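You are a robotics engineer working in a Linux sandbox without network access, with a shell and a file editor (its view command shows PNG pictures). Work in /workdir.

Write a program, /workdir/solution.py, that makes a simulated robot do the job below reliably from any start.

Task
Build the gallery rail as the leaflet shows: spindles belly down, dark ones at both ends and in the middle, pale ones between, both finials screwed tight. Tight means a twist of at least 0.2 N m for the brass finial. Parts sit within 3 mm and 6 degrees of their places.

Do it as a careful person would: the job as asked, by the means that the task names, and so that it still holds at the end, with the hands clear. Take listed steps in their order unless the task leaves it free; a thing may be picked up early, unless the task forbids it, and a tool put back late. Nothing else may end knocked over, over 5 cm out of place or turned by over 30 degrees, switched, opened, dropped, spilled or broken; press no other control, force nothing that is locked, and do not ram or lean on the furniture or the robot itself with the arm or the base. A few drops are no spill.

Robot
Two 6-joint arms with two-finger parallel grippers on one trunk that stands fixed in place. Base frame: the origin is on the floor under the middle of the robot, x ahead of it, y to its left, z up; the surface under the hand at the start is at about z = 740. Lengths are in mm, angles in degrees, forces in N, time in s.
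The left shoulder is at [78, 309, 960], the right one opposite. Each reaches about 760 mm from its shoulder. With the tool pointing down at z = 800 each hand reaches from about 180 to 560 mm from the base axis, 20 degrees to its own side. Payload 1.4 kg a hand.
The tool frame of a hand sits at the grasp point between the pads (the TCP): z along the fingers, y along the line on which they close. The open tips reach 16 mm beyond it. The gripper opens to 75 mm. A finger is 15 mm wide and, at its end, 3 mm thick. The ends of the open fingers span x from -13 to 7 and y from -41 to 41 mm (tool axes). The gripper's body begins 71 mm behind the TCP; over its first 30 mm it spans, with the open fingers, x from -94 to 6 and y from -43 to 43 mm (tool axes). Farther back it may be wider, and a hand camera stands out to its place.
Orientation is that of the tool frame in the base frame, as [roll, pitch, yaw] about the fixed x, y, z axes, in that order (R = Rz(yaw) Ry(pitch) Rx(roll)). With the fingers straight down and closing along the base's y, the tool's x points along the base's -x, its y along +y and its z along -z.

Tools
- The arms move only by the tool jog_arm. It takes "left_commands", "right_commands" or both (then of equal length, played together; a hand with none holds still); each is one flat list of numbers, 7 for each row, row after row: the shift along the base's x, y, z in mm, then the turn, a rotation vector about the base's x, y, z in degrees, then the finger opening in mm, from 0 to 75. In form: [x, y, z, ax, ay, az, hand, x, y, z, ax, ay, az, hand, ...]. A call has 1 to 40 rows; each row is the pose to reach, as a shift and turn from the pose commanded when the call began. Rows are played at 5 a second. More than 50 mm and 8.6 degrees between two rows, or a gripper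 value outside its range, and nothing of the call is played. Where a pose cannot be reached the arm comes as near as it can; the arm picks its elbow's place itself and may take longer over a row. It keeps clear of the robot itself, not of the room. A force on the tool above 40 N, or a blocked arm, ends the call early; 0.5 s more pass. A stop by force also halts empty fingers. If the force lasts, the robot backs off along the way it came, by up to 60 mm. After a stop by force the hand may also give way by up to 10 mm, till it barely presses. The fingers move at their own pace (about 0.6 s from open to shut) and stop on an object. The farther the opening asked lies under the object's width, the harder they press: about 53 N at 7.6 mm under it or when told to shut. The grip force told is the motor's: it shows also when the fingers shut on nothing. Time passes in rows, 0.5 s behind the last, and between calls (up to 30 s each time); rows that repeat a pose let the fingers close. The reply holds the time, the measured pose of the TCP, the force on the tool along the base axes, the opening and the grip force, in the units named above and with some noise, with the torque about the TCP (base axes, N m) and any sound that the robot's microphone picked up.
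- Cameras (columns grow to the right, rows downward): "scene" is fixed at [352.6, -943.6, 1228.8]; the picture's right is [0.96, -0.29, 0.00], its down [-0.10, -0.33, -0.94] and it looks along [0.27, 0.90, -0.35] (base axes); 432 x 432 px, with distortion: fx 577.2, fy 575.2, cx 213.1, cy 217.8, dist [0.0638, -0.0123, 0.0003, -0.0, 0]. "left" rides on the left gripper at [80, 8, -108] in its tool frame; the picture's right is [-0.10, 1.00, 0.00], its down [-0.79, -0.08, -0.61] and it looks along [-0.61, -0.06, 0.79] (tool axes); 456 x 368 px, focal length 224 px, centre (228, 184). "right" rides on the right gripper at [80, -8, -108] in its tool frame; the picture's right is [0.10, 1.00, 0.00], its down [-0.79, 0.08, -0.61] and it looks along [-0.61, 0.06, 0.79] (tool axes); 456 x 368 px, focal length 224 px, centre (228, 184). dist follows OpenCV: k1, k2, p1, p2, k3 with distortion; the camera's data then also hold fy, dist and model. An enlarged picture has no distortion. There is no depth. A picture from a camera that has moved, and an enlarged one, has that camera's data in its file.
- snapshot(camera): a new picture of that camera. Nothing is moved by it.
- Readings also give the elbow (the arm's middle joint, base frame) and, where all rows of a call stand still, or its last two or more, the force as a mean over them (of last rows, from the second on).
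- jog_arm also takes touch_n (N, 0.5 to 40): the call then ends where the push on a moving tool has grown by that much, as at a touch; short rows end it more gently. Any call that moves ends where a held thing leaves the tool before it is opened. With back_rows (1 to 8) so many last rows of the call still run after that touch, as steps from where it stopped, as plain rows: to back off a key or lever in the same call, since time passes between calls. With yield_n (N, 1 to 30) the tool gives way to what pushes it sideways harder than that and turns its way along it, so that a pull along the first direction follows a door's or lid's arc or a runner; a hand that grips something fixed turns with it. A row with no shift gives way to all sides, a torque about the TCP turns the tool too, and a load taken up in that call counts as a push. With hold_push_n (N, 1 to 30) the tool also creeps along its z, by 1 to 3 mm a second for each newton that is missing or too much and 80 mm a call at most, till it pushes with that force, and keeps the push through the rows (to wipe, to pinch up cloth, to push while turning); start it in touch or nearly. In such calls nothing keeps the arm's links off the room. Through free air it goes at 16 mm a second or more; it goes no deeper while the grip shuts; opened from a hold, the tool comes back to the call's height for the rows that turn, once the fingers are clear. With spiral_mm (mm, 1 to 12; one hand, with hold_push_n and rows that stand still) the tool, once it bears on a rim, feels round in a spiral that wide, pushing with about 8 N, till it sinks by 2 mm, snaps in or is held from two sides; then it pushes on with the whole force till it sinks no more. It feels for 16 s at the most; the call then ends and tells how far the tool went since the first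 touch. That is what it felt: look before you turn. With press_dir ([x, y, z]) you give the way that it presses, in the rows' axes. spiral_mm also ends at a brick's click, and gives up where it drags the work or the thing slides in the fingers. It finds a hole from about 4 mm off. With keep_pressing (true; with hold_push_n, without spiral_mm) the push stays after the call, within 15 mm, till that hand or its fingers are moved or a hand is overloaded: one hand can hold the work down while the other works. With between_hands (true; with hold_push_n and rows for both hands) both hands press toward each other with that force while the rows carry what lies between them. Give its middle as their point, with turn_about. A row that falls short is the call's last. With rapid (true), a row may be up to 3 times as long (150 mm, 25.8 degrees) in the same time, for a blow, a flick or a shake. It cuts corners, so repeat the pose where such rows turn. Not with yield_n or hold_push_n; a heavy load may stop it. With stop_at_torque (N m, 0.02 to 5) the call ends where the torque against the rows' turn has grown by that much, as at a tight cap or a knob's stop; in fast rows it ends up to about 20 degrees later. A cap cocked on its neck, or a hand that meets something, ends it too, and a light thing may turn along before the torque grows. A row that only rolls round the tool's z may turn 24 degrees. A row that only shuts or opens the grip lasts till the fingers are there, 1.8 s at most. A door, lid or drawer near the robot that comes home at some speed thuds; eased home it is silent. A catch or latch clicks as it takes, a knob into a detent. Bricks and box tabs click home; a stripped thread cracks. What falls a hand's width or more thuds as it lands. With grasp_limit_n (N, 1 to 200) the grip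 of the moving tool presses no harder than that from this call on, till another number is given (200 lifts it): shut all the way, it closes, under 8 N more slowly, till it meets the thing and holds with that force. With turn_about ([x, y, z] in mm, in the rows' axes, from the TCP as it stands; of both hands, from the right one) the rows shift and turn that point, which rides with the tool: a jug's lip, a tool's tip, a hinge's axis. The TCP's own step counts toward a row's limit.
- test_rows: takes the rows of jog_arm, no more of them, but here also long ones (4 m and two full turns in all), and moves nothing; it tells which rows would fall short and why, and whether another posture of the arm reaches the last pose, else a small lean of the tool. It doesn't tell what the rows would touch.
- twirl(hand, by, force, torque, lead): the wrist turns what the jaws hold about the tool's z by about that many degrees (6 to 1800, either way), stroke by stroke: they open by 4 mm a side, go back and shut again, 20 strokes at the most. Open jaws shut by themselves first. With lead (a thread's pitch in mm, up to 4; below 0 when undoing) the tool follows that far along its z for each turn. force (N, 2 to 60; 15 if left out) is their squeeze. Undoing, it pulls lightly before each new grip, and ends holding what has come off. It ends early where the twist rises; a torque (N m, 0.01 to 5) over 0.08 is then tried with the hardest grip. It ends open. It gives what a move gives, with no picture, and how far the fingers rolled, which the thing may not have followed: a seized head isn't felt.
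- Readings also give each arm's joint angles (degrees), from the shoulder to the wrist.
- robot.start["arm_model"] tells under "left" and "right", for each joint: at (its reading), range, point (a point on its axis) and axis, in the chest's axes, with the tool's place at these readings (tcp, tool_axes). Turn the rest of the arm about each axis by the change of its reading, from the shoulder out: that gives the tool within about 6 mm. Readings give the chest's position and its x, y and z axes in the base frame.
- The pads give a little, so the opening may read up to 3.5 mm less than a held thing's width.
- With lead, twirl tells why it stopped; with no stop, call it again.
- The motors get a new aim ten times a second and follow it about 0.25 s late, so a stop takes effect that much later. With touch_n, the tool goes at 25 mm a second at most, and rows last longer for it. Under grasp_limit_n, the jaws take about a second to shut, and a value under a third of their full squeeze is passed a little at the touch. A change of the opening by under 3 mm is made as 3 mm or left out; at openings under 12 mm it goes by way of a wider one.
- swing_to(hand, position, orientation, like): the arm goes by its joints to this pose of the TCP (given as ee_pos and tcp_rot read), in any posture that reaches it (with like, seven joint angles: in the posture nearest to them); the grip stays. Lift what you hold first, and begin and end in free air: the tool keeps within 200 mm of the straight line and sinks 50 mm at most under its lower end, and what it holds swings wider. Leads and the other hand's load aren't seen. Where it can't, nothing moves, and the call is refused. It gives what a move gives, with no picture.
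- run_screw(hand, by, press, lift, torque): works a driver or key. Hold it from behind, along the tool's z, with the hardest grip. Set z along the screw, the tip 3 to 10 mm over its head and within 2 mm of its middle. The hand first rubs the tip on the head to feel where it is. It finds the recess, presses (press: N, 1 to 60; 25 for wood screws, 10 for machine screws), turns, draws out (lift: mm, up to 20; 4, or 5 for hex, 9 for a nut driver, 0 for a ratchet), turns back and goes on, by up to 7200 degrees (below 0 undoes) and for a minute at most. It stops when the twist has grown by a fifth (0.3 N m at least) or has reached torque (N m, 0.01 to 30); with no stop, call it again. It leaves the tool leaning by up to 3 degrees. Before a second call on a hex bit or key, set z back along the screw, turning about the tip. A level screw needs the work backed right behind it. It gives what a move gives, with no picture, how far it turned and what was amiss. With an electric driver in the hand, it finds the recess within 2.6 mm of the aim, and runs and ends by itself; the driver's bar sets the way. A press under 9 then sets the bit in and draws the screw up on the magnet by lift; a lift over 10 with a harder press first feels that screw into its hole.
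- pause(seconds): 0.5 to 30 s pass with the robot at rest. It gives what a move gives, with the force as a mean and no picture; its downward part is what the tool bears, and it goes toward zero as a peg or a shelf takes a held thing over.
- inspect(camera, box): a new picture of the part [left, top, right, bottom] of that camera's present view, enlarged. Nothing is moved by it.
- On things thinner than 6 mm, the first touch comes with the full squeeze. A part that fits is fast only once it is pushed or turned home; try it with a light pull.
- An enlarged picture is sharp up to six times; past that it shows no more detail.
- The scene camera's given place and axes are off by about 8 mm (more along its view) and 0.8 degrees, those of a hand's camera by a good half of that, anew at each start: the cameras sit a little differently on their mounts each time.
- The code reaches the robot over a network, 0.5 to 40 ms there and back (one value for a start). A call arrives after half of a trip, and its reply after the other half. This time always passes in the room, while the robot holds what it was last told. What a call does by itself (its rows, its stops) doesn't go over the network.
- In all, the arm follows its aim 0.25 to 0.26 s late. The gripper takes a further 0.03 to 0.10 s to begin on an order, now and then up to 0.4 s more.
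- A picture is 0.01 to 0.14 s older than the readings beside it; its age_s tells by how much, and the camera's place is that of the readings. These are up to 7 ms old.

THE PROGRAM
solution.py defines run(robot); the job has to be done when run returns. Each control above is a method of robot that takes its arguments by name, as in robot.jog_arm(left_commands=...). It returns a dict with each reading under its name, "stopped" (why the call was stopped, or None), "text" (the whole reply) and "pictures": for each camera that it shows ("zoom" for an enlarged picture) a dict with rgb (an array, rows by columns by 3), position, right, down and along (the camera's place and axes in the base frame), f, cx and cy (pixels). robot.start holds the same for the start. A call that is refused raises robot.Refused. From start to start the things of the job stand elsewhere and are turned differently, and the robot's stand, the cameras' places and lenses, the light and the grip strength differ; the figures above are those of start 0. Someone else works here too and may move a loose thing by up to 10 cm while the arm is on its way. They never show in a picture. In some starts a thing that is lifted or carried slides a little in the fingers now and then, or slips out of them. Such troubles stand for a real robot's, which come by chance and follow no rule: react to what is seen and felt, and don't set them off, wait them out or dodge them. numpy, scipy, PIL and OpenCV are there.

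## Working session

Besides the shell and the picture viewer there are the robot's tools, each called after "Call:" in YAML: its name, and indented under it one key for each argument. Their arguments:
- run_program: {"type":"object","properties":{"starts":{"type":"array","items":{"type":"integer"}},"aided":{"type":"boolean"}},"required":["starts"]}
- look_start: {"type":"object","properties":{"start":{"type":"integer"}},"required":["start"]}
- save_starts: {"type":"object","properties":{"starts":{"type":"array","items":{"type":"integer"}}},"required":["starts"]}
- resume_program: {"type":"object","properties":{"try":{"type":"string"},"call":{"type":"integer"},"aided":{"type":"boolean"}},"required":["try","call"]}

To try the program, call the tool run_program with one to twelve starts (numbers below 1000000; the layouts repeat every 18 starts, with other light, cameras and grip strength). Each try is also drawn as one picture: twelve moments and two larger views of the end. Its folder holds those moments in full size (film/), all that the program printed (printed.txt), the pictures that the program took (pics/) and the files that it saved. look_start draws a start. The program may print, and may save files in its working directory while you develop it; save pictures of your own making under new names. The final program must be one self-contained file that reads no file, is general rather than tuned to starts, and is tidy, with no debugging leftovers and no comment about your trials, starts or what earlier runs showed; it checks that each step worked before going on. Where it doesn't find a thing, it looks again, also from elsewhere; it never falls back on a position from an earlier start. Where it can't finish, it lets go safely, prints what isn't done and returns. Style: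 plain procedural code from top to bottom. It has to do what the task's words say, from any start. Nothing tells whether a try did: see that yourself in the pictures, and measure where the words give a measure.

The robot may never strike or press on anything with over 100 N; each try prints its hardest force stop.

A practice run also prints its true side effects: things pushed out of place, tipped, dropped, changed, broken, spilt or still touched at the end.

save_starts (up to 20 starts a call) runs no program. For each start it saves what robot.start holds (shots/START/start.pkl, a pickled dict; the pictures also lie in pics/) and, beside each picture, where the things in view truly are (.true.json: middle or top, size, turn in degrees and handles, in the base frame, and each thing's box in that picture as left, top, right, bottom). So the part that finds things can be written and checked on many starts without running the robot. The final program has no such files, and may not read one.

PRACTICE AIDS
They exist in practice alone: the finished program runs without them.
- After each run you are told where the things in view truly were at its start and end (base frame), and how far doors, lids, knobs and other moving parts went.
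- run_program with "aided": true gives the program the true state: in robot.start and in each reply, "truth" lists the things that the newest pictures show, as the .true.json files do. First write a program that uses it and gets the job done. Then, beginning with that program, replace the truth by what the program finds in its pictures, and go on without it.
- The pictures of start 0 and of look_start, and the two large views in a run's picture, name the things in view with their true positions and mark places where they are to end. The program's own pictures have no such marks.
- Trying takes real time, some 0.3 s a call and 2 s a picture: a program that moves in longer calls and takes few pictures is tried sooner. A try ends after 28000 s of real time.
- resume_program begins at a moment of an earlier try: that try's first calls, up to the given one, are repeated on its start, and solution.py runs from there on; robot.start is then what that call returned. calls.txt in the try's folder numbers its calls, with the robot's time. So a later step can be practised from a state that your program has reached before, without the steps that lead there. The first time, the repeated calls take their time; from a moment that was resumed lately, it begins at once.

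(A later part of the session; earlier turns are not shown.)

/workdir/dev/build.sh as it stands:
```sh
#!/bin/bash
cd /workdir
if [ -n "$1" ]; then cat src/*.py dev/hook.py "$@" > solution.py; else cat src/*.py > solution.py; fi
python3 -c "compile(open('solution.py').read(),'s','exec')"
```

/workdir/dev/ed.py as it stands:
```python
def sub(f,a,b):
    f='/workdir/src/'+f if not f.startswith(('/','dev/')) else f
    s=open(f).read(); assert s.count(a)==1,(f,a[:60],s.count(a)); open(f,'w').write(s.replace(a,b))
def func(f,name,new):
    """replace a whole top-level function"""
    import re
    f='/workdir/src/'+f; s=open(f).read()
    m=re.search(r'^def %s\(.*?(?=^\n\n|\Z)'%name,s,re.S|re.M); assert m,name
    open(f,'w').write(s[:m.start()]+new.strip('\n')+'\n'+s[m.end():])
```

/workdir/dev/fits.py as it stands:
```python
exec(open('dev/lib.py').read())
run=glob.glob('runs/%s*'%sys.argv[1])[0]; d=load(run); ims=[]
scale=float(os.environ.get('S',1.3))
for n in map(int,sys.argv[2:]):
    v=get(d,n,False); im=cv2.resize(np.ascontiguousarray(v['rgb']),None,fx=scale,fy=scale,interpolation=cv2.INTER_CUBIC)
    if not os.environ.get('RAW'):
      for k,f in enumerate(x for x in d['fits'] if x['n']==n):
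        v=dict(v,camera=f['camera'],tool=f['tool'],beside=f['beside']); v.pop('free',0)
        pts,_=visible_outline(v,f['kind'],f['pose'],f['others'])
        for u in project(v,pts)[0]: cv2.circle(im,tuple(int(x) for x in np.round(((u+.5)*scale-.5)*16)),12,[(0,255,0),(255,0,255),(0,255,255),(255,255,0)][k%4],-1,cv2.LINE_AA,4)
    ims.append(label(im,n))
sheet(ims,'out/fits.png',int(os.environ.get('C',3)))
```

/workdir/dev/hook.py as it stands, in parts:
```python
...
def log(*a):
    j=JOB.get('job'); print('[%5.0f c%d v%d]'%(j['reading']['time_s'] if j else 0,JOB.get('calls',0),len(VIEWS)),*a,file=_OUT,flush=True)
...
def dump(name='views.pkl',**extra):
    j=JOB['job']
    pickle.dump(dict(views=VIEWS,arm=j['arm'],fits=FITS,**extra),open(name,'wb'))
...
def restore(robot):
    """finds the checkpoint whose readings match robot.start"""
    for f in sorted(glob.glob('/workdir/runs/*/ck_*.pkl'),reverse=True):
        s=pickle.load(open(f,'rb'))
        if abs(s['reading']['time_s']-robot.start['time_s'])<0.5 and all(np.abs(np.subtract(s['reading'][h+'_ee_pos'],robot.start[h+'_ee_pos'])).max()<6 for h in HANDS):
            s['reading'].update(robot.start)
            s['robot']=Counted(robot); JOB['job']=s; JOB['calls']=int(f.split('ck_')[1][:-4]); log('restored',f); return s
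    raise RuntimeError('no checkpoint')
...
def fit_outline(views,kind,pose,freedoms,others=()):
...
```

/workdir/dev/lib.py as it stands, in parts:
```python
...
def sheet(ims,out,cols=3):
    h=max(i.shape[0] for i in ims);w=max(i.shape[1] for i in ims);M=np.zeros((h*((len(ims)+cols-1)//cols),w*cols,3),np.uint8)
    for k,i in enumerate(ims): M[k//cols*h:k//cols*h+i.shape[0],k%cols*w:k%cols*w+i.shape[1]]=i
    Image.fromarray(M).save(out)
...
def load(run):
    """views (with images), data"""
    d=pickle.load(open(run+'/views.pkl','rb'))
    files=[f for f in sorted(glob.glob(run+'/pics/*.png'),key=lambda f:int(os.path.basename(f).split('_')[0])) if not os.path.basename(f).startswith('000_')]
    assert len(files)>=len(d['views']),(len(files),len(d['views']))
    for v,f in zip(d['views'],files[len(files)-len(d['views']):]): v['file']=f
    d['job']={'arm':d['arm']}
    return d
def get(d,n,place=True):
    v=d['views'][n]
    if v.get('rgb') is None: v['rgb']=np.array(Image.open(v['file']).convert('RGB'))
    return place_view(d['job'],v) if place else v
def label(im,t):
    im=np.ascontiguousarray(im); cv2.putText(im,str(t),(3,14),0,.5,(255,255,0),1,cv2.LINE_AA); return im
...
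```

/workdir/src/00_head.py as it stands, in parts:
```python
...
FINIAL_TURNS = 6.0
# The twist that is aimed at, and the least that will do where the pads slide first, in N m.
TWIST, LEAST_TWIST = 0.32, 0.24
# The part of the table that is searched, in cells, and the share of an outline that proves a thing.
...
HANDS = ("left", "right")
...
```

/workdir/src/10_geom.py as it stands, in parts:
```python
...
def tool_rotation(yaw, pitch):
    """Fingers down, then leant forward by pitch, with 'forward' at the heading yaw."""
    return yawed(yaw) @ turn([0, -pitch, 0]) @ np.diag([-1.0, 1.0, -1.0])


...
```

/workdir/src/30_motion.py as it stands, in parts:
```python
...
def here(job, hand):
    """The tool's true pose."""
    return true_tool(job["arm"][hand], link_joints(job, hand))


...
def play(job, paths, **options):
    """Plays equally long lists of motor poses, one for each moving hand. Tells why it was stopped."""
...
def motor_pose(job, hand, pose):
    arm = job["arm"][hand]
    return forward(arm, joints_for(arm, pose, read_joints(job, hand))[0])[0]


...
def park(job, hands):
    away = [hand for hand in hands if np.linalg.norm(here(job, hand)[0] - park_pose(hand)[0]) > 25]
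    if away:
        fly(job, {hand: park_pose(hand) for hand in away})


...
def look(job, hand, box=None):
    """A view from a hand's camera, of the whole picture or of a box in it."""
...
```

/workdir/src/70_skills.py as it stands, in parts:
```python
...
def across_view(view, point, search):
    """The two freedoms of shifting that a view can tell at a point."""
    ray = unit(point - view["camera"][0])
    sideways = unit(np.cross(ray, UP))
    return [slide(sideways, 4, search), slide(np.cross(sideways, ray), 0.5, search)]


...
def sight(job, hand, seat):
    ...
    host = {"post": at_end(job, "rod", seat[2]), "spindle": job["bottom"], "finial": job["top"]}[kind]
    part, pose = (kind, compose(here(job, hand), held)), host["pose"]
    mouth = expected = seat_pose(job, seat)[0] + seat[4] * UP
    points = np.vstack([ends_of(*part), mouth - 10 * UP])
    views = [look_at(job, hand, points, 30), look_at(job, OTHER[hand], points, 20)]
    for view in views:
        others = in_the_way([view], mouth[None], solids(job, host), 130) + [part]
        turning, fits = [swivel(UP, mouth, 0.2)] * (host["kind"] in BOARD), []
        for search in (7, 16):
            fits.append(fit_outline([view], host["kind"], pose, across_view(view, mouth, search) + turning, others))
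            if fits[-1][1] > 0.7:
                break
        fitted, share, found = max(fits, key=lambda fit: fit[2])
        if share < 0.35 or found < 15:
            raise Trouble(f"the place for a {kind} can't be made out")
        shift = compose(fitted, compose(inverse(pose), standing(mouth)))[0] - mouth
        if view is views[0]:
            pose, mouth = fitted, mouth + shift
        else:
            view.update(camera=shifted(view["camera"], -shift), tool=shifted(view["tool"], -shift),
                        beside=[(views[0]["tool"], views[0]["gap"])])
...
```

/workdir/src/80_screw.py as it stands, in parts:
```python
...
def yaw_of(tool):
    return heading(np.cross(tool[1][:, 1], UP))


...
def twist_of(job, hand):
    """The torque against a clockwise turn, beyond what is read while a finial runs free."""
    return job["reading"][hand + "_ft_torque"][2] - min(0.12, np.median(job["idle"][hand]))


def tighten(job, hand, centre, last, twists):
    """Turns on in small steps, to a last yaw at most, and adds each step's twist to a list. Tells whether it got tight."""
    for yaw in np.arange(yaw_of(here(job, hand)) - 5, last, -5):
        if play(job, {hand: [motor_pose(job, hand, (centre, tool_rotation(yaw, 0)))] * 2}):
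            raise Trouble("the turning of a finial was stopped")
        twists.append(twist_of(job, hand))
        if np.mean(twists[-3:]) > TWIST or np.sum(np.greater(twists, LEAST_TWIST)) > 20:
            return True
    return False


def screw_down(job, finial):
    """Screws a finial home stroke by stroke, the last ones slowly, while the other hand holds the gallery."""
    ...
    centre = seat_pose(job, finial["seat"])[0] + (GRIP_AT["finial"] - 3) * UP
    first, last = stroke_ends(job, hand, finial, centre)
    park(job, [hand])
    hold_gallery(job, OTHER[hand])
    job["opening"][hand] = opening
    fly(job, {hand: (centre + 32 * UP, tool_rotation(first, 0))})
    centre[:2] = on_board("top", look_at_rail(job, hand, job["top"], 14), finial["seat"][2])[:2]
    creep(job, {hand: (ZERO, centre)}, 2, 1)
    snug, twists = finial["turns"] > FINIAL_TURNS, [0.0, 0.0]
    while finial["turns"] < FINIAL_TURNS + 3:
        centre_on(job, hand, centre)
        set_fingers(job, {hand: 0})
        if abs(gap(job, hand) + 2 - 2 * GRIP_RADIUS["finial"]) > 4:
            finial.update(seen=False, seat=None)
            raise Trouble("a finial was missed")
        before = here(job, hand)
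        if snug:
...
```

View /workdir/runs/047_start80/film.png

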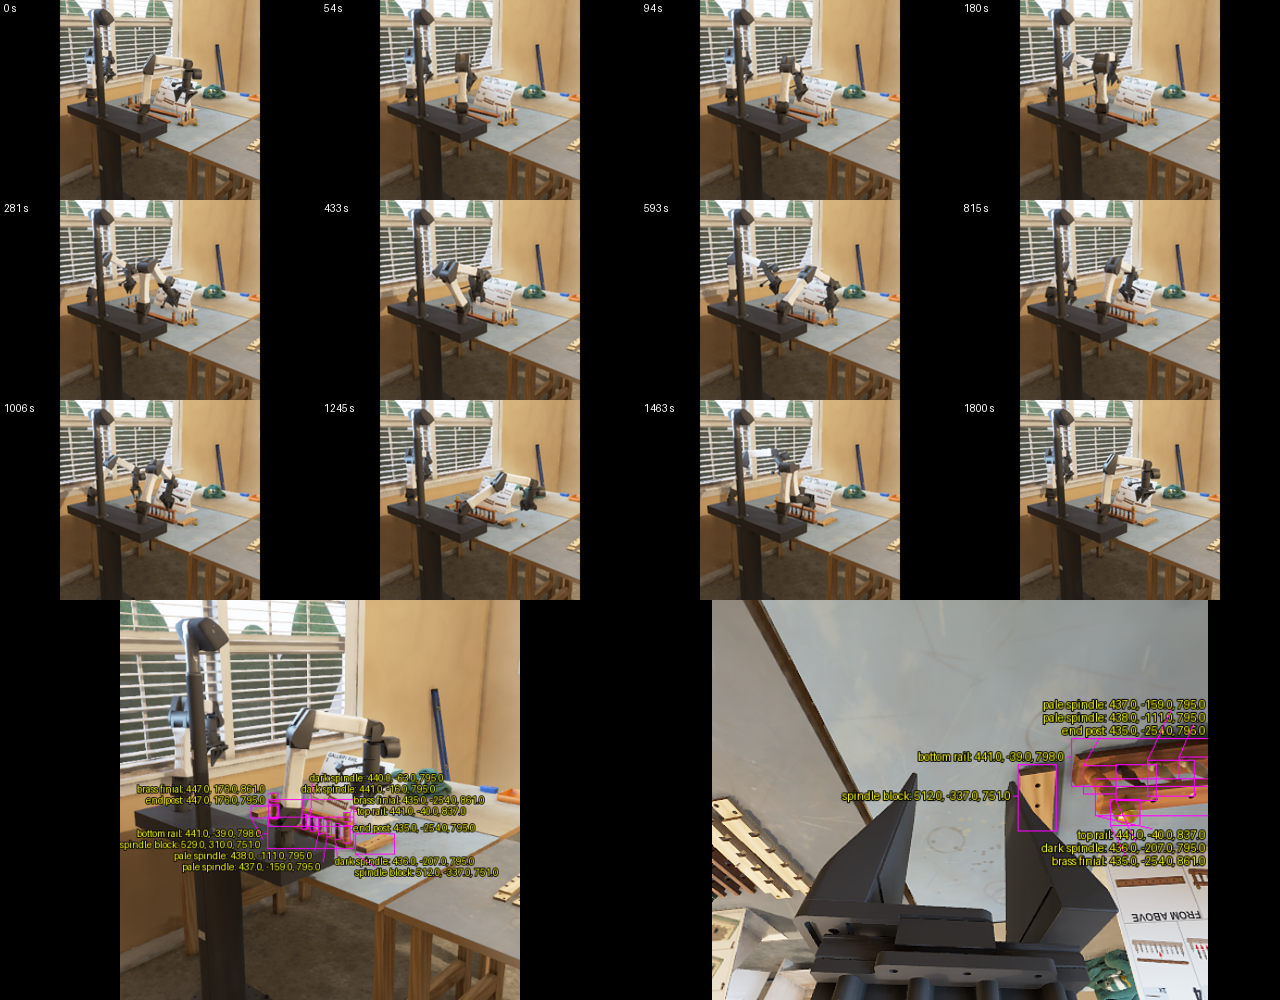

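```bash
cd /workdir && grep -vE "  thing " runs/047_start77/out.txt | awk '/CHECKPOINT drawn/{p=1} p{print} /TROUBLE/{if(p) exit}' | cut -c1-200 | tail -14; cat > dev/s8.py <<'EOF'
exec(open('dev/lib.py').read())
ims=[]
for run,ns in (('047_start80',(196,198,200,204)),('047_start72',(168,169,180,181))):
    d=load('runs/'+run)
    ims+=[label(cv2.resize(get(d,n)['rgb'],(380,306)),'%s v%d'%(run[-2:],n)) for n in ns]
sheet(ims,'out/t.png',4)
EOF
python3 dev/s8.py; python3 dev/fits.py 047_start77 70 71
```

```text
[  238 c170 v68] CHECKPOINT drawn 170
[  238 c170 v68] > take ('left', 'post', 'red', '[250.1   0.  796. ] yaw -75 pitch 15', '->', '[432.8 264.6 816. ] yaw 0 pitch 15', np.float64(1.8))
[  249 c174 v69]     fit fit_resting post v68 share 0.90 n 240 moved [-2.12  2.12  0.  ] turn [0. 0. 0.]
[  251 c176 v70]     fit fit_resting post v69 share 0.90 n 225 moved [-0.22 -0.1   0.  ] turn [0. 0. 0.]
[  256 c182 v70]     creep 2 True 7 2.9,0.0,12.4 0.7,0.5,7.8 -0.4,-0.6,5.0 -0.9,0.4,3.3 -1.0,0.3,3.4 -1.2,0.9,-0.1 -0.3,-0.9,1.2 lag 2.1
[  257 c183 v70]     fingers {'left': 0} [(array([247.5,   1.1, 797.2]), array([ 0.2, -0.6, -0. ]), 21.3, 55.4)]
[  259 c186 v70]     ease_up -0.1,0.7,0.5 -0.4,1.8,2.1 -0.2,-0.2,6.8
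[  267 c191 v72]     fit sight rod v70 share 0.86 n 96 moved [ 0.01 -0.01  0.  ] turn [0. 0. 0.]
[  267 c191 v72]     fit sight rod v71 share 0.27 n 17 moved [-6.15  2.12 -0.05] turn [0. 0. 0.]
[  267 c191 v72]     fit sight rod v71 share 0.30 n 19 moved [-6.16  2.12 -0.05] turn [0. 0. 0.]
[  267 c191 v72] TROUBLE the place for a post can't be made out @ sight < set_in < fit_part < build < run
```

View /workdir/out/t.png

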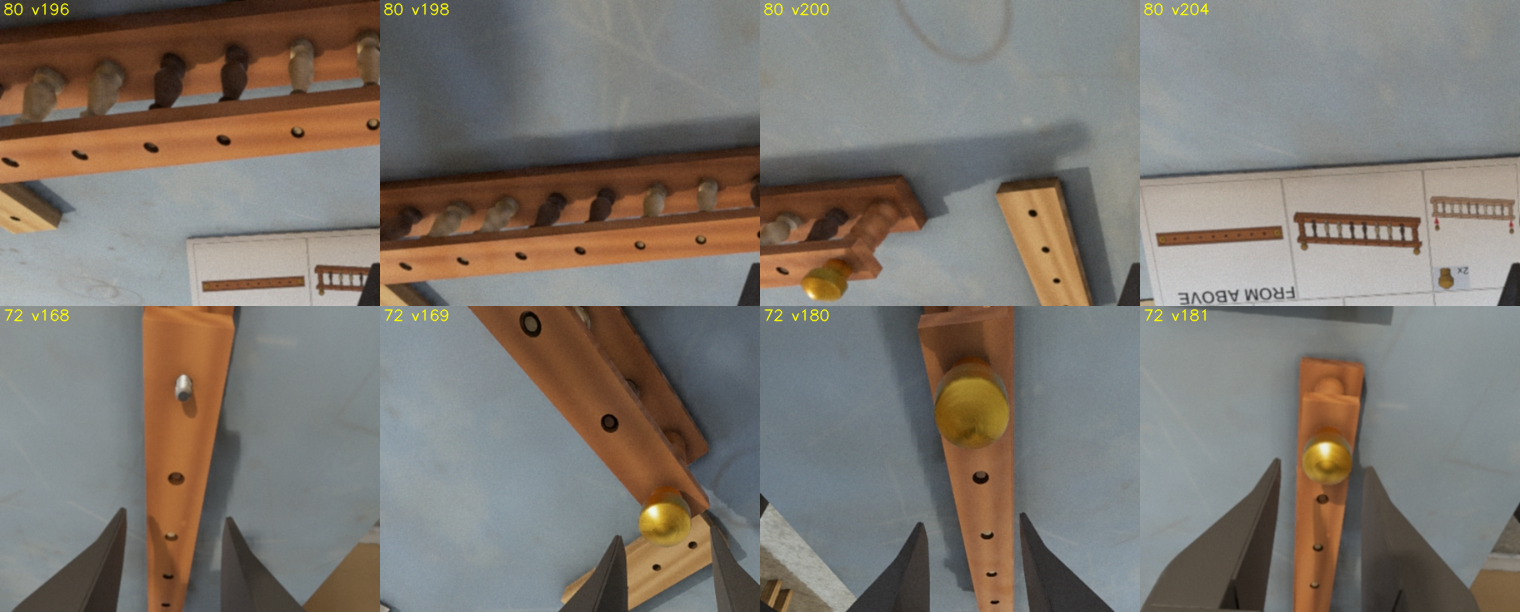

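View /workdir/out/fits.png

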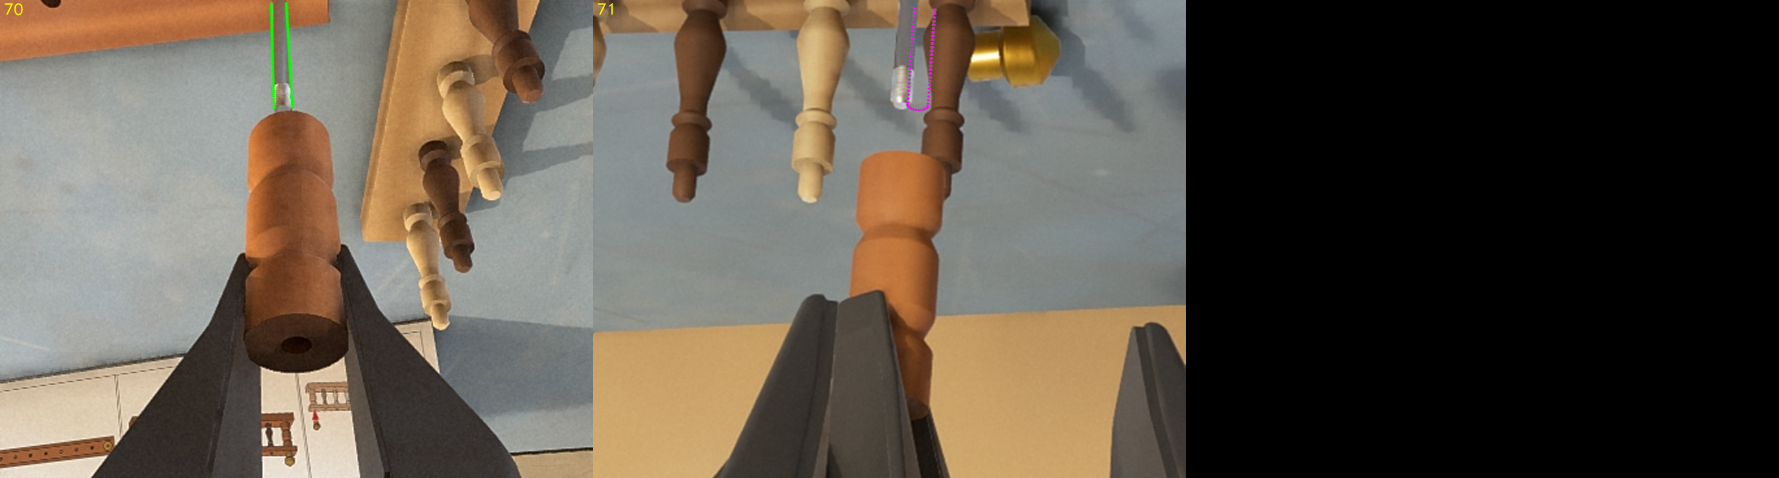

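```bash
cd /workdir && cat > dev/s9.py <<'EOF'
exec(open('dev/lib.py').read())
for run in sorted(glob.glob('runs/047_*'))+sorted(glob.glob('runs/041_*')):
    d=load(run); done=set(); out=[]
    for F in d['fits']:
        if F['caller']!='sight' or F['kind']!='rod' or len(F['freedoms'])!=2 or F['freedoms'][0]['search']!=7 or F['n'] in done: continue
        done.add(F['n']); v=get(d,F['n'],False); v.update(camera=F['camera'],tool=F['tool']); v.pop('free',None); v['grey']=d['arm'][v['hand']]['grey']
        R=[]
        for s in (2,7,16):
            fr=[dict(f,search=s) for f in F['freedoms']]; p,sh,n=fit_outline([v],'rod',F['start'],fr,F['others']); R.append((round(float((p[0]-F['start'][0])@fr[0]['shift']),1),round(float(sh),2)))
        if R[1][1]<0.7 or abs(R[0][0]-R[1][0])>0.7: out.append((F['n'],R))
    print(run,len(done),out)
EOF
python3 dev/s9.py
```

```text
runs/047_start67 8 [(76, [(-0.0, 0.6), (-0.0, 0.6), (-0.0, 0.6)]), (78, [(0.1, 0.4), (0.1, 0.4), (0.1, 0.4)])]
runs/047_start72 8 [(78, [(-0.5, 0.62), (-0.5, 0.62), (-0.5, 0.62)]), (80, [(-0.9, 0.63), (-0.9, 0.63), (-0.9, 0.63)])]
runs/047_start73 8 []
runs/047_start77 10 [(71, [(-1.7, 0.7), (-6.5, 0.27), (-6.5, 0.3)]), (103, [(0.6, 0.77), (-2.8, 0.52), (0.6, 0.77)]), (108, [(1.4, 0.63), (1.4, 0.64), (1.4, 0.63)])]
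runs/047_start80 8 []
runs/047_start84 10 []
runs/047_start87 8 []
runs/047_start88 8 []
runs/041_start63 8 [(74, [(-1.1, 0.69), (-1.1, 0.69), (-1.1, 0.69)])]
runs/041_start64 8 []
runs/041_start65 8 []
runs/041_start67 8 [(99, [(-0.6, 0.61), (-3.3, 0.98), (-3.3, 0.98)]), (104, [(-0.3, 0.6), (-0.3, 0.6), (-0.3, 0.6)]), (106, [(-0.1, 0.4), (-0.1, 0.4), (-0.1, 0.4)])]
runs/041_start68 12 [(76, [(-1.1, 0.69), (-1.1, 0.69), (-1.1, 0.69)]), (80, [(-1.3, 0.67), (-1.3, 0.67), (-1.3, 0.67)]), (82, [(-0.9, 0.65), (-0.9, 0.65), (-0.9, 0.65)])]
runs/041_start71 8 [(74, [(-1.4, 0.63), (-1.4, 0.63), (-1.4, 0.63)])]
runs/041_start72 8 [(78, [(-0.3, 0.6), (-0.3, 0.6), (-0.3, 0.6)]), (80, [(0.4, 0.67), (0.4, 0.67), (0.4, 0.67)])]
```

```bash
cd /workdir && cat > /tmp/e1.py <<'EOF'
exec(open('dev/ed.py').read())
sub('70_skills.py','''        for search in (7, 16):
            fits.append(fit_outline([view], host["kind"], pose, across_view(view, mouth, search) + turning, others))
            if fits[-1][1] > 0.7:
                break
''','''        for search in (2, 7, 16):
            if len(fits) < 2 or max(share for _, share, _ in fits) < 0.7:
                fits.append(fit_outline([view], host["kind"], pose, across_view(view, mouth, search) + turning, others))
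''')
EOF
python3 /tmp/e1.py; cat > dev/retight.py <<'EOF'
def run(robot):
    job=restore(robot)
    try:
        for f in [t for t in job['things'] if t['kind']=='finial']:
            f['tight']=False; before=f['turns']; screw_down(job,f); print('turned on by %.0f deg'%(360*(f['turns']-before)))
        park(job,HANDS)
    except Exception: log(traceback.format_exc()); print('CRASH',traceback.format_exc()[-300:])
    dump()
EOF
dev/build.sh dev/retight.py; grep "CHECKPOINT tight" runs/047_start87/out.txt
```

```text
[ 1042 c939 v162] CHECKPOINT tight 939
[ 1340 c1116 v174] CHECKPOINT tight 1116
```

Call:
resume_program:
  try: "047_start87"
  call: 1116

```text
start 87: the program ran to its end; ended at 1424 s after 77 calls; force stops 0; side effects: none; picture: runs/048_start87/film.png
truly, at the start (base frame, mm): bottom rail middle [569.0, -10.0, 798.0], turned -94.0 degrees; top rail middle [475.0, -13.0, 747.0], turned -85.0 degrees; end post middle [661.0, 477.0, 775.0], turned 175.0 degrees; end post middle [737.0, -379.0, 775.0], turned -160.0 degrees; dark spindle middle [379.0, 285.0, 797.0], turned -76.0 degrees; pale spindle middle [422.0, 295.0, 797.0], turned -76.0 degrees; pale spindle middle [501.0, -322.0, 797.0], turned -97.0 degrees; dark spindle middle [457.0, -316.0, 797.0], turned -97.0 degrees; dark spindle middle [464.0, 306.0, 797.0], turned -76.0 degrees; pale spindle middle [413.0, -311.0, 797.0], turned -97.0 degrees; pale spindle middle [507.0, 317.0, 797.0], turned -76.0 degrees; dark spindle middle [544.0, -327.0, 797.0], turned -97.0 degrees; brass finial middle [520.0, 391.0, 757.0], turned -59.0 degrees; brass finial middle [518.0, -405.0, 757.0], turned -85.0 degrees; spindle block middle [443.0, 301.0, 751.0],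 turned -76.0 degrees; spindle block middle [479.0, -319.0, 751.0], turned -97.0 degrees
truly, at the end (base frame, mm): bottom rail middle [427.0, -12.0, 798.0], turned -91.0 degrees; top rail middle [428.0, -13.0, 837.0], turned -91.0 degrees; end post middle [431.0, 203.0, 795.0], turned 142.0 degrees; end post middle [425.0, -227.0, 795.0], turned -144.0 degrees; dark spindle middle [430.0, 155.0, 795.0], turned -94.0 degrees; pale spindle middle [429.0, 107.0, 795.0], turned -106.0 degrees; pale spindle middle [426.0, -84.0, 795.0], turned -68.0 degrees; dark spindle middle [425.0, -179.0, 795.0], turned -83.0 degrees; dark spindle middle [428.0, 12.0, 795.0], turned -109.0 degrees; pale spindle middle [426.0, -132.0, 795.0], turned -69.0 degrees; pale spindle middle [428.0, 59.0, 795.0], turned -107.0 degrees; dark spindle middle [427.0, -36.0, 795.0], turned -54.0 degrees; brass finial middle [430.0, 203.0, 861.0], turned 106.0 degrees; brass finial middle [424.0, -227.0, 861.0], turned 134.0 degrees; spindle block middle [442.0, 300.0, 751.0], turned -76.0 degrees; spindle block middle [478.0, -319.0, 751.0], turned -97.0 degrees
turned on by 21 deg
turned on by 56 deg
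```

```bash
cd /workdir && grep -E "tighten|TROUBLE|crack" runs/048_start87/out.txt | sed 's/([^)]*)//g' | cut -c1-400; echo; grep -E "tighten" runs/047_start87/out.txt | sed 's/([^)]*)//g' | cut -c1-400
```

```text
[ 1371 c1146 v2]     tighten idle 0.06 103:0.18 98:0.24 94:0.31 89:0.41 85:0.36
[ 1414 c1188 v4]     tighten idle 0.03 72:0.23 67:0.15 62:0.25 58:0.26 53:0.25 48:0.26 43:0.36 38:0.29 33:0.28 28:0.32 23:0.33 18:0.34

[ 1037 c935 v162]     tighten idle 0.03 71:0.18 67:0.15 62:0.15 56:0.20 52:0.18 47:0.20 42:0.21 37:0.18 32:0.20 28:0.24 22:0.28 17:0.21 12:0.28 7:0.25 3:0.32 -2:0.34 -7:0.33
[ 1335 c1112 v174]     tighten idle 0.06 103:0.18 98:0.28 93:0.27 89:0.26 84:0.39 79:0.27 74:0.33
```

```bash
cd /workdir; for r in 047_start67 047_start72 047_start80 047_start84 047_start88; do grep -E "tighten" runs/$r/out.txt | sed 's/([^)]*)//g; s/ -\?[0-9]*:/ /g; s/0\././g' | cut -c20-200; done; grep -h "roll" runs/047_start87/out.txt | awk '{print $NF}' | tr '\n' ' '
```

```text
    tighten idle .04 .10 .15 .17 .17 .18 .24 .24 .30 .26 .33 .25 .28 .32 .32 .33
    tighten idle .06 .18 .15 .26 .16 .14 .17 .17 .15 .22 .24 .20 .23 .21 .26 .19 .26 .33 .27 .29 .28 .35 .34
    tighten idle .06 .28 .36 .35
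    tighten idle .04 .09 .23 .16 .18 .19 .17 .17 .22 .21 .25 .24 .26 .24 .27 .35 .26 .27 .24 .32 .32 .31 .37
    tighten idle .05 .11 .23 .10 .16 .13 .17 .21 .14 .12 .20 .19 .15 .21 .21 .24 .22 .31 .28 .24 .30 .33 .35
    tighten idle .06 .12 .18 .09 .22 .15 .15 .18 .14 .16 .20 .16 .21 .21 .21 .27 .33 .25 .28 .29 .26 .37 .34
    tighten idle .06 .13 .14 .13 .11 .14 .14 .17 .21 .25 .23 .24 .26 .24 .27 .26 .28 .30 .31 .33 .45
    tighten idle .06 .09 .14 .12 .12 .11 .21 .20 .15 .20 .15 .18 .27 .22 .26 .29 .28 .26 .28 .34 .36
   tighten idle .06 .10 .18 .11 .14 .18 .21 .17 .18 .21 .23 .23 .21 .26 .29 .26 .29 .32 .34 .32
    tighten idle .04 .11 .27 .14 .15 .17 .15 .24 .21 .21 .28 .31 .36 .27 .22 .26 .27 .27 .29 .19 .31 .34 .25 .30 .36 .34
0.01 0.05 0.01 0.05 0.06 0.0 0.04 0.03 0.01 0.01 0.02 -0.01 0.05 -0.09 0.06 0.06 0.06 0.07 0.08 0.04 0.07 0.07 0.03 0.04 0.02 0.08 0.07 0.29 
```

```bash
cd /workdir && cat > dev/retight.py <<'EOF'
def true_yaw(job,hand,f):
    look(job,hand)
    fs=[t for t in JOB.get('truth') or [] if isinstance(t,dict) and 'finial' in str(t.get('name')) and np.sign(t['centre'][1])==np.sign(f['seat'][2])]
    return fs[0]['yaw'] if fs else None
def run(robot):
    global tighten
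    job=restore(robot)
    try:
        for f in sorted([t for t in job['things'] if t['kind']=='finial'],key=lambda t:-t['seat'][2]):
            n=[0]
            def tighten(job,hand,centre,last,twists):
                y0=true_yaw(job,hand,f); a=yaw_of(here(job,hand)); tw=[]
                for yaw in np.arange(a-5,a-(46 if n[0]!=1 else 121),-5):
                    play(job,{hand:[motor_pose(job,hand,(centre,tool_rotation(yaw,0)))]*2}); tw.append(twist_of(job,hand))
                print(hand,'finial',y0,'->',true_yaw(job,hand,f),'tool %.0f'%(yaw_of(here(job,hand))-a),' '.join('%.2f'%t for t in tw)); n[0]+=1
                return n[0]>=5
            f['tight']=False; screw_down(job,f)
        park(job,HANDS)
    except Exception: log(traceback.format_exc()); print('CRASH',traceback.format_exc()[-300:])
    dump()
EOF
dev/build.sh dev/retight.py; grep "CHECKPOINT tight" runs/047_start88/out.txt
```

```text
[ 1072 c945 v162] CHECKPOINT tight 945
[ 1484 c1201 v204] CHECKPOINT tight 1201
```

Call:
resume_program:
  try: "047_start88"
  call: 1201
  aided: true

```text
start 88: the program ran to its end; ended at 1722 s after 238 calls; force stops 0; side effects: none; picture: runs/049_start88/film.png
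truly, at the start (base frame, mm): bottom rail middle [570.0, -35.0, 798.0], turned 96.0 degrees; top rail middle [402.0, -31.0, 747.0], turned -92.0 degrees; end post middle [668.0, 71.0, 775.0], turned 106.0 degrees; end post middle [710.0, -394.0, 775.0], turned 21.0 degrees; dark spindle middle [443.0, 258.0, 797.0], turned -82.0 degrees; pale spindle middle [487.0, 264.0, 797.0], turned -82.0 degrees; pale spindle middle [488.0, -367.0, 797.0], turned -80.0 degrees; dark spindle middle [445.0, -375.0, 797.0], turned -80.0 degrees; dark spindle middle [530.0, 270.0, 797.0], turned -82.0 degrees; pale spindle middle [401.0, -383.0, 797.0], turned -80.0 degrees; pale spindle middle [574.0, 276.0, 797.0], turned -82.0 degrees; dark spindle middle [531.0, -359.0, 797.0], turned -80.0 degrees; brass finial middle [458.0, 371.0, 757.0], turned -69.0 degrees; brass finial middle [395.0, -464.0, 753.0], turned -75.0 degrees; spindle block middle [508.0, 267.0, 751.0], turned -82.0 degrees; spindle block middle [466.0, -371.0, 751.0], turned -80.0 degrees
truly, at the end (base frame, mm): bottom rail middle [430.0, -44.0, 798.0], turned 89.0 degrees; top rail middle [430.0, -45.0, 837.0], turned -91.0 degrees; end post middle [433.0, 171.0, 795.0], turned 105.0 degrees; end post middle [429.0, -259.0, 795.0], turned 6.0 degrees; dark spindle middle [432.0, 123.0, 795.0], turned -99.0 degrees; pale spindle middle [431.0, 75.0, 795.0], turned -99.0 degrees; pale spindle middle [429.0, -116.0, 795.0], turned -34.0 degrees; dark spindle middle [428.0, -212.0, 795.0], turned -51.0 degrees; dark spindle middle [430.0, -20.0, 795.0], turned -114.0 degrees; pale spindle middle [429.0, -164.0, 795.0], turned -46.0 degrees; pale spindle middle [431.0, 27.0, 795.0], turned -129.0 degrees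; dark spindle middle [430.0, -68.0, 795.0], turned -35.0 degrees; brass finial middle [432.0, 171.0, 861.0], turned 71.0 degrees; brass finial middle [428.0, -259.0, 861.0], turned -24.0 degrees; spindle block middle [465.0, -370.0, 751.0], turned -79.0 degrees; spindle block middle [507.0, 267.0, 751.0], turned -82.0 degrees
left finial 142.0 -> 104.0 tool -41 0.18 0.27 0.26 0.30 0.29 0.28 0.30 0.30 0.35
left finial 104.0 -> 81.0 tool -117 0.26 0.33 0.34 0.32 0.28 0.28 0.29 0.51 0.29 0.27 0.27 0.34 0.41 0.26 0.23 0.30 0.35 0.27 0.20 0.38 0.43 0.20 0.23 0.38
left finial 82.0 -> 79.0 tool -42 0.24 0.32 0.28 0.27 0.29 0.34 0.41 0.28 0.18
left finial 79.0 -> 77.0 tool -42 0.18 0.22 0.28 0.18 0.23 0.28 0.41 0.30 0.29
left finial 77.0 -> 71.0 tool -41 0.21 0.26 0.34 0.35 0.33 0.27 0.47 0.41 0.36
right finial 16.0 -> 6.0 tool -41 0.19 0.22 0.23 0.36 0.48 0.37 0.32 0.26 0.31
right finial 6.0 -> -15.0 tool -116 0.24 0.32 0.41 0.40 0.42 0.45 0.35 0.24 0.36 0.44 0.31 0.25 0.36 0.41 0.26 0.26 0.36 0.40 0.24 0.33 0.44 0.36 0.28 0.33
right finial -15.0 -> -21.0 tool -42 0.23 0.33 0.44 0.42 0.32 0.30 0.34 0.37 0.42
right finial -21.0 -> -23.0 tool -41 0.29 0.27 0.29 0.32 0.34 0.31 0.30 0.40 0.36
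right finial -22.0 -> -24.0 tool -41 0.28 0.26 0.22 0.46 0.34 0.31 0.27 0.41 0.37
```

```bash
cd /workdir && cat > /tmp/e1.py <<'EOF'
exec(open('dev/ed.py').read())
sub('00_head.py','TWIST, LEAST_TWIST = 0.32, 0.24','TWIST, LEAST_TWIST = 0.36, 0.24')
sub('80_screw.py','''        if np.mean(twists[-3:]) > TWIST or np.sum(np.greater(twists, LEAST_TWIST)) > 20:
''','''        # Single readings are rough, so it takes a run of high ones, or many that are high enough.
        if np.sum(twists[-5:]) / 5 > TWIST or np.sum(np.greater(twists, LEAST_TWIST)) > 26:
''')
sub('80_screw.py','snug, twists = finial["turns"] > FINIAL_TURNS, [0.0, 0.0]','snug, twists = finial["turns"] > FINIAL_TURNS, []')
EOF
python3 /tmp/e1.py
cat src/*.py > /tmp/all.py; python3 - <<'EOF'
import ast,re,collections
s=open('/tmp/all.py').read(); t=ast.parse(s)
names=[n.name for n in t.body if isinstance(n,(ast.FunctionDef,ast.ClassDef))]+[x.id for n in t.body if isinstance(n,ast.Assign) for g in n.targets for x in ast.walk(g) if isinstance(x,ast.Name)]
use=collections.Counter(n.id for n in ast.walk(t) if isinstance(n,ast.Name) and isinstance(n.ctx,ast.Load))
print('unused',[n for n in names if not use[n]]); print('dups',[n for n,c in collections.Counter(names).items() if c>1])
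for f in t.body:
    if isinstance(f,ast.FunctionDef):
        L={n.id for n in ast.walk(f) if isinstance(n,ast.Name) and isinstance(n.ctx,ast.Load)}
        S={n.id for n in ast.walk(f) if isinstance(n,ast.Name) and isinstance(n.ctx,ast.Store)}|{a.arg for a in f.args.args}
        if S-L-{'_'}: print(f.name,S-L-{'_'})
print('long',[(i+1,len(l)) for i,l in enumerate(s.split('\n')) if len(l)>135]); print(len(s.split('\n')))
EOF
dev/build.sh dev/full.py
```

```text
unused ['run']
dups ['PROFILE']
long [(950, 139), (1127, 156), (1159, 139), (1168, 136), (1430, 144), (1562, 140), (1714, 140), (1911, 140), (2015, 141)]
2218
```

```bash
cd /workdir && cat src/40_calib.py
```

```text
# ---------------------------------------------------------------- colours and holes

def colour_ratios(view):
    log = np.log(cv2.GaussianBlur(view["rgb"].astype(np.float32), (0, 0), 1.0) + 6)
    return log[..., :1] - log[..., 1:]


def table_grey(view):
    """The log ratios red/green and red/blue of the table's top in a wide view."""
    ratios = colour_ratios(view)
    rows, columns = np.mgrid[4:ratios.shape[0]:8, 4:ratios.shape[1]:8].reshape(2, -1)
    ground = on_plane(view, np.c_[columns, rows], TABLE)
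    table = (free_mask(view)[rows, columns] > 0) & (np.abs(ground[:, :2] - [460, 0]) < [230, 560]).all(1)
    found = ratios[rows, columns][table | (table.sum() < 60)]
    return np.median(found[found[:, 1] <= np.percentile(found[:, 1], 75)], axis=0)


def ramp(values, low, high):
    return np.clip((values - low) / (high - low), 0, 1).astype(np.float32)


def colour_map(view, colour):
    """How much (0 to 1) each pixel looks like any wood, the red wood, the blocks' wood or brass."""
    if ("colour", colour) not in view:
        red, warm = np.moveaxis(colour_ratios(view) - view["grey"], -1, 0)
        ruddy = red - 0.33 * warm
        view["colour", colour] = free_mask(view) * {
            "wood": lambda: ramp(warm, 0.22, 0.4),
            "red": lambda: ramp(warm, 0.3, 0.5) * ramp(ruddy, 0.085, 0.12),
            "tan": lambda: ramp(warm, 0.25, 0.42) * ramp(ruddy, 0.125, 0.095) * ramp(ruddy, -0.04, 0),
            "brass": lambda: ramp(warm, 0.3, 0.55) * ramp(ruddy, 0.005, -0.025)}[colour]()
    return view["colour", colour]


def find_holes(view):
    """Pixel places of small dark spots with wood all round them."""
    red = cv2.GaussianBlur(view["rgb"][..., 0].astype(np.float32), (0, 0), 0.8)
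    ground = cv2.morphologyEx(red, cv2.MORPH_CLOSE, cv2.getStructuringElement(cv2.MORPH_ELLIPSE, (33, 33)))
    labels, _ = ndimage.label(red < 0.65 * ground)
    wood, spots = colour_map(view, "wood"), []
    for label, box in enumerate(ndimage.find_objects(labels), 1):
        if any(part.start < 4 or part.stop > size - 4 for part, size in zip(box, red.shape)):
            continue
        box = tuple(slice(part.start - 4, part.stop + 4) for part in box)
        spot = labels[box] == label
        if not 5 <= spot.sum() < 900:
            continue
        wide = ndimage.binary_dilation(spot, iterations=2)
        ring = ndimage.binary_dilation(wide, iterations=2) & ~wide
        light = np.median(red[box][ring])
        if wood[box][ring].mean() > 0.9 and red[box][spot].min() < 0.58 * light:
            weight = ramp(red[box], 0.85 * light, 0.5 * light) * wide
            spots.append((np.mgrid[box] * weight).sum((1, 2))[::-1] / weight.sum())
    return np.array(spots).reshape(-1, 2)


def board_pose(place):
    """The pose of a board that lies on the table at (x, y, heading)."""
    return np.array([place[0], place[1], TABLE]), yawed(place[2])


def on_board(kind, pose, along, across=0.0):
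    """Points on a board's top."""
    along, across = np.broadcast_arrays(np.asarray(along, float), across)
    return pose[0] + np.stack([along, across, np.full(along.shape, BOARD[kind][2])], -1) @ pose[1].T


def colour_at(views, colour, points):
    """The mean of a colour at points over the views that show them, and whether any does."""
    pixels = [project(view, points)[0] for view in views]
    seen = sum(sample(free_mask(view), p) for view, p in zip(views, pixels))
    return sum(sample(colour_map(view, colour), p) for view, p in zip(views, pixels)) / np.maximum(seen, 0.5), seen > 0.5


def hole_rows(points):
    """Rows of evenly spaced points: for each the points' numbers and their steps along the row."""
    rows = []
    for i, j in itertools.combinations(range(len(points)), 2):
        if not 0.8 < np.linalg.norm(points[j] - points[i]) / PITCH < 1.25 or any({i, j} <= set(r[0]) for r in rows):
            continue
        row = {0: i, 1: j}
        for way in (1, -1):
            for _ in range(9):
                last, before = sorted(row)[::-way][:2]
                pace = (points[row[last]] - points[row[before]]) / abs(last - before)
                misses = [np.linalg.norm(points - points[row[last]] - n * pace, axis=1) / (2 + 2 * n) for n in (1, 2, 3)]
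                n = next((n for n, miss in enumerate(misses) if miss.min() < 1), None)
                if n is None:
                    break
                row[last + way * (n + 1)] = int(misses[n].argmin())
        if len(row) >= 4:
            rows.append((list(row.values()), np.array(list(row))))
    return rows


def hole_rays(views):
    """The rays to the holes that the views from one place show."""
    for view in views:
        if "holes" not in view:
            view["holes"] = find_holes(view)
    return np.vstack([(view["holes"] - view["centre"]) / view["f"] for view in views])


def ray_points(view, rays, height):
    return on_plane(view, rays * view["f"] + view["centre"], height)


def rail_place(view, kind, rays, along):
    pace, middle = np.polyfit(along, ray_points(view, rays, TABLE + BOARD[kind][2]), 1)
    return np.r_[middle[:2], heading(pace)]


def rail_misfit(views, kind, pose, scale):
    """How many points on a rail lack its colour, or beside it have it, and how many points were seen."""
    half, centre = BOARD[kind][1] / 2, on_board(kind, pose, 0)
    along, across = (a.ravel() for a in np.meshgrid(np.arange(-273, 274, 14.0), [-half - 6, -half + 4, half - 4, half + 6]))
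    inside = (np.abs(along) < RAIL_LENGTH / 2) & (np.abs(across) < half)
    points, eye = on_board(kind, pose, along, across), centre + (views[0]["camera"][0] - centre) / scale
    flank = hidden_by(kind, pose, eye + (points - eye) * (eye[2] - TABLE) / (eye[2] - centre[2]), eye) & ~inside
    wood, seen = colour_at(views, "red", centre + (points - centre) * scale)
    return (np.abs(wood - inside) * (seen & ~flank)).sum(), seen.sum()


def name_holes(views):
    """Tells by the rails' ends and widths which holes the views from one place show: {rail: (rays, places along it)}."""
    rays, named = hole_rays(views), {}
    points = ray_points(views[0], rays, TABLE + BOARD["bottom"][2])
    for members, steps in hole_rows(points):
        pace = np.polyfit(steps, points[members], 1)[0]
        steps, guesses = steps * np.sign(pace[1]), []
        for kind, middle in itertools.product(RAILS, np.arange(steps.max() - 5.5, steps.min() + 5.6)):
            along = (steps - middle) * PITCH
            pose = board_pose(rail_place(views[0], kind, rays[members], along))
            misfit, seen = rail_misfit(views, kind, pose, np.linalg.norm(pace) / PITCH)
            guesses.append((misfit + 4 * (np.abs(steps - middle) > 5).sum(), seen, kind, along))
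        guesses.sort(key=lambda guess: guess[0])
        if len(guesses) > 1 and guesses[0][0] < min(0.2 * guesses[0][1], guesses[1][0] - 3):
            _, _, kind, along = guesses[0]
            real = np.abs(along) < HOLES[kind][-1][0] + 1
            if real.sum() > len(named.get(kind, [[]])[0]):
                named[kind] = rays[members][real], along[real]
    return named


def match_holes(views, poses, gate):
    """Like name_holes, but by nearness to where the rails' holes are expected."""
    rays, named = hole_rays(views), {}
    for kind, pose in poses.items():
        along = np.array([place for place, _ in HOLES[kind]])
        holes = on_board(kind, pose, along)
        apart = np.linalg.norm(ray_points(views[0], rays, holes[0, 2])[:, None] - holes, axis=2)
        near = apart.min(1) < gate
        if near.sum() >= 2:
            named[kind] = rays[near], along[apart.argmin(1)[near]]
    return named


# ---------------------------------------------------------------- calibration

def error_motions(arm, view, points):
    """How points seem to move, for the camera, with each of the arm's errors."""
    base = base_error(arm)
    _, pivots, axes = forward(arm, view["q"] + joint_errors(arm, view["q"]))
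    pivots, axes = base[0] + pivots @ base[1].T, axes @ base[1].T
    eye, camera_axes = view["camera"][0], view["camera"][1].T

    def swing(axis, pivot):
        return np.radians(np.cross(axis, points - pivot))

    joints = [swing(axis, pivot) for axis, pivot in zip(axes, pivots)]
    return -np.array(joints + [joints[i + 1] * torque for i, torque in enumerate(gravity_torques(arm, view["q"]))]
                     + [way + 0 * points for way in np.eye(3)] + [swing(axis, pivots[0]) for axis in np.eye(3)[:2]]
                     + [way + 0 * points for way in camera_axes] + [swing(axis, eye) for axis in camera_axes])


def ray_rates(view, points, moves):
    """The rays to points, and their change with each of the moves."""
    local, moves = (points - view["camera"][0]) @ view["camera"][1], moves @ view["camera"][1]
    rays = local[:, :2] / local[:, 2:]
    return rays.ravel(), ((moves[..., :2] - moves[..., 2:] * rays) / local[:, 2:]).reshape(len(moves), -1).T


def solve_errors(job, sightings, places):
    """Adjusts both arms' errors and the rails' places to the holes and fingertips seen. Gives each rail sighting's miss."""
    count = len(ERROR_MEAN)
    first = {"left": 0, "right": count, **{kind: 2 * count + 3 * i for i, kind in enumerate(places)}}
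    spread = np.r_[ERROR_SPREAD, ERROR_SPREAD, [100, 100, 30] * len(places)]
    play_of_joints = np.array([0.03, 0.03, 0.03, 0.04, 0.06, 0.08])
    for softness in (0.1, 0.1, 0.3, 0.5, 0.5, 0.5):
        normal, misses = np.diag(spread ** -2.0), []
        right = np.concatenate([ERROR_MEAN - job["arm"][hand]["errors"] for hand in HANDS] + [ZERO] * len(places)) / spread ** 2
        for number, (view, named) in enumerate(sightings):
            arm, own = job["arm"][view["hand"]], slice(first[view["hand"]], first[view["hand"]] + count)
            place_view(job, view)
            offsets, rates = [], []
            for kind, (rays, where) in named.items():
                points = (on_board(kind, board_pose(places[kind]), where) if kind in RAILS
                          else view["tool"][0] + where @ view["tool"][1].T)
                moves = np.zeros((len(spread), *points.shape))
                moves[own] = error_motions(arm, view, points)
                if kind in RAILS:
                    moves[first[kind]:first[kind] + 2] = np.eye(3)[:2, None]
                    moves[first[kind] + 2] = np.radians(np.cross(UP, points - board_pose(places[kind])[0]))
                else:
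                    moves[own][:15] = 0
                predicted, rate = ray_rates(view, points, moves)
                offsets.append(rays.ravel() - predicted)
                rates.append(rate)
                if kind in RAILS:
                    misses.append((np.median(np.linalg.norm(offsets[-1].reshape(-1, 2), axis=1)), number, kind))
            if named:
                offset, rate = np.concatenate(offsets), np.vstack(rates)
                loose = rate[:, own][:, :6] * play_of_joints
                weight = np.linalg.inv(np.diag(0.0008 ** 2 + (offset * softness) ** 2) + loose @ loose.T)
                normal += rate.T @ weight @ rate
                right += rate.T @ weight @ offset
        step = np.linalg.solve(normal, right)
        for hand in HANDS:
            job["arm"][hand]["errors"] += step[first[hand]:first[hand] + count]
        for kind in places:
            places[kind] = places[kind] + step[first[kind]:first[kind] + 3]
    return misses


def fit_arms(job, stations, tips):
    """Calibrates both arms on the views from all stations. Gives the rails' poses, or None if it didn't work out."""
    for _ in range(2):
        sightings = [(views[0], name_holes([place_view(job, view) for view in views])) for views in stations]
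        while True:
            found = {kind: [rail_place(view, kind, *named[kind]) for view, named in sightings if kind in named] for kind in RAILS}
            places = {kind: np.median(found[kind], axis=0) for kind in RAILS if found[kind]}
            miss, number, kind = max(solve_errors(job, sightings + tips, places), default=(0, 0, None))
            if miss < 0.012:
                break
            del sightings[number][1][kind]
    for gate in (8, 3):
        poses = {kind: board_pose(place) for kind, place in places.items()}
        sightings = [(views[0], match_holes([place_view(job, view) for view in views], poses, gate)) for views in stations]
        solve_errors(job, sightings + tips, places)
    seen = [sum(view["hand"] == hand and bool(named) for view, named in sightings) for hand in HANDS]
    return {kind: board_pose(place) for kind, place in places.items()} if len(places) == 2 and min(seen) >= 6 else None


def see_fingertips(job, hand):
    """Where the camera sees the tips of the open fingers."""
    tips = []
    for side in (-1, 1):
        tool, tip = here(job, hand), np.array([[5, side * 39.2, 15.5]])
        view = look_at(job, hand, tool[0] + (tip - [0, 0, 6]) @ tool[1].T, 22)
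        fitted, share, _ = fit_outline([view], side, view["tool"], [slide(way, 6, 11) for way in view["camera"][1].T[:2]])
        if share > 0.65:
            ray = (project(view, fitted[0] + tip @ fitted[1].T)[0] - view["centre"]) / view["f"]
            tips.append((view, {"finger": (ray, tip)}))
    return tips


# Tool poses (x, y, z, yaw, pitch) of the left hand for looking round; the right hand's are mirrored.
ROUND = [(330, 80, 1000, 0, 20), (300, 130, 1000, 0, 0), (300, 420, 1000, 0, 0), (400, 430, 1000, 0, 22),
         (440, 230, 1000, 0, 22), (430, 400, 970, -65, 22), (420, 170, 970, 55, 22)]
CLOSER = [(480, 130, 930, -80, 12), (420, 60, 910, -20, 0), (430, 120, 920, -25, 45), (510, 200, 920, -50, 32),
          (400, 120, 910, 25, 18)]
# What is added to them in one round after another, so as to look from elsewhere.
ELSEWHERE = [(0, 0, 0, 0, 0), (60, 0, -15, 0, 8), (-15, 50, -30, 12, -8)]


def lookout(hand, spot):
    x, y, z, yaw, pitch = spot
    return np.array([x, SIDE[hand] * y, z], float), tool_rotation(SIDE[hand] * yaw, pitch)


def calibrate(job):
    """Finds each arm's errors from pictures of the rails' holes and of its fingertips. Gives the rails' poses and the views."""
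    for lean in (0, 8, -8):
        stations, tips = [], []
        for hand in HANDS:
            tips += see_fingertips(job, hand)
            for spot in ROUND + CLOSER:
                job["opening"][hand] = 75 if spot in CLOSER[1:3] else 0
                travel(job, {hand: lookout(hand, np.add(spot, [0, 0, 0, lean, 0]))})
                if job["opening"][hand]:
                    set_fingers(job, {hand: 75})
                    tips += see_fingertips(job, hand)
                stations.append(look_wide(job, hand))
            job["arm"][hand]["grey"] = np.median([table_grey(view) for views in stations[-len(ROUND + CLOSER):] for view in views], axis=0)
            job["opening"][hand] = 75
            park(job, [hand])
        rails = fit_arms(job, stations, tips)
        if rails:
            return rails, [place_view(job, view) for views in stations for view in views]
        for hand in HANDS:
            job["arm"][hand]["errors"] = ERROR_MEAN.copy()
    raise Trouble("the two rails weren't found")
```

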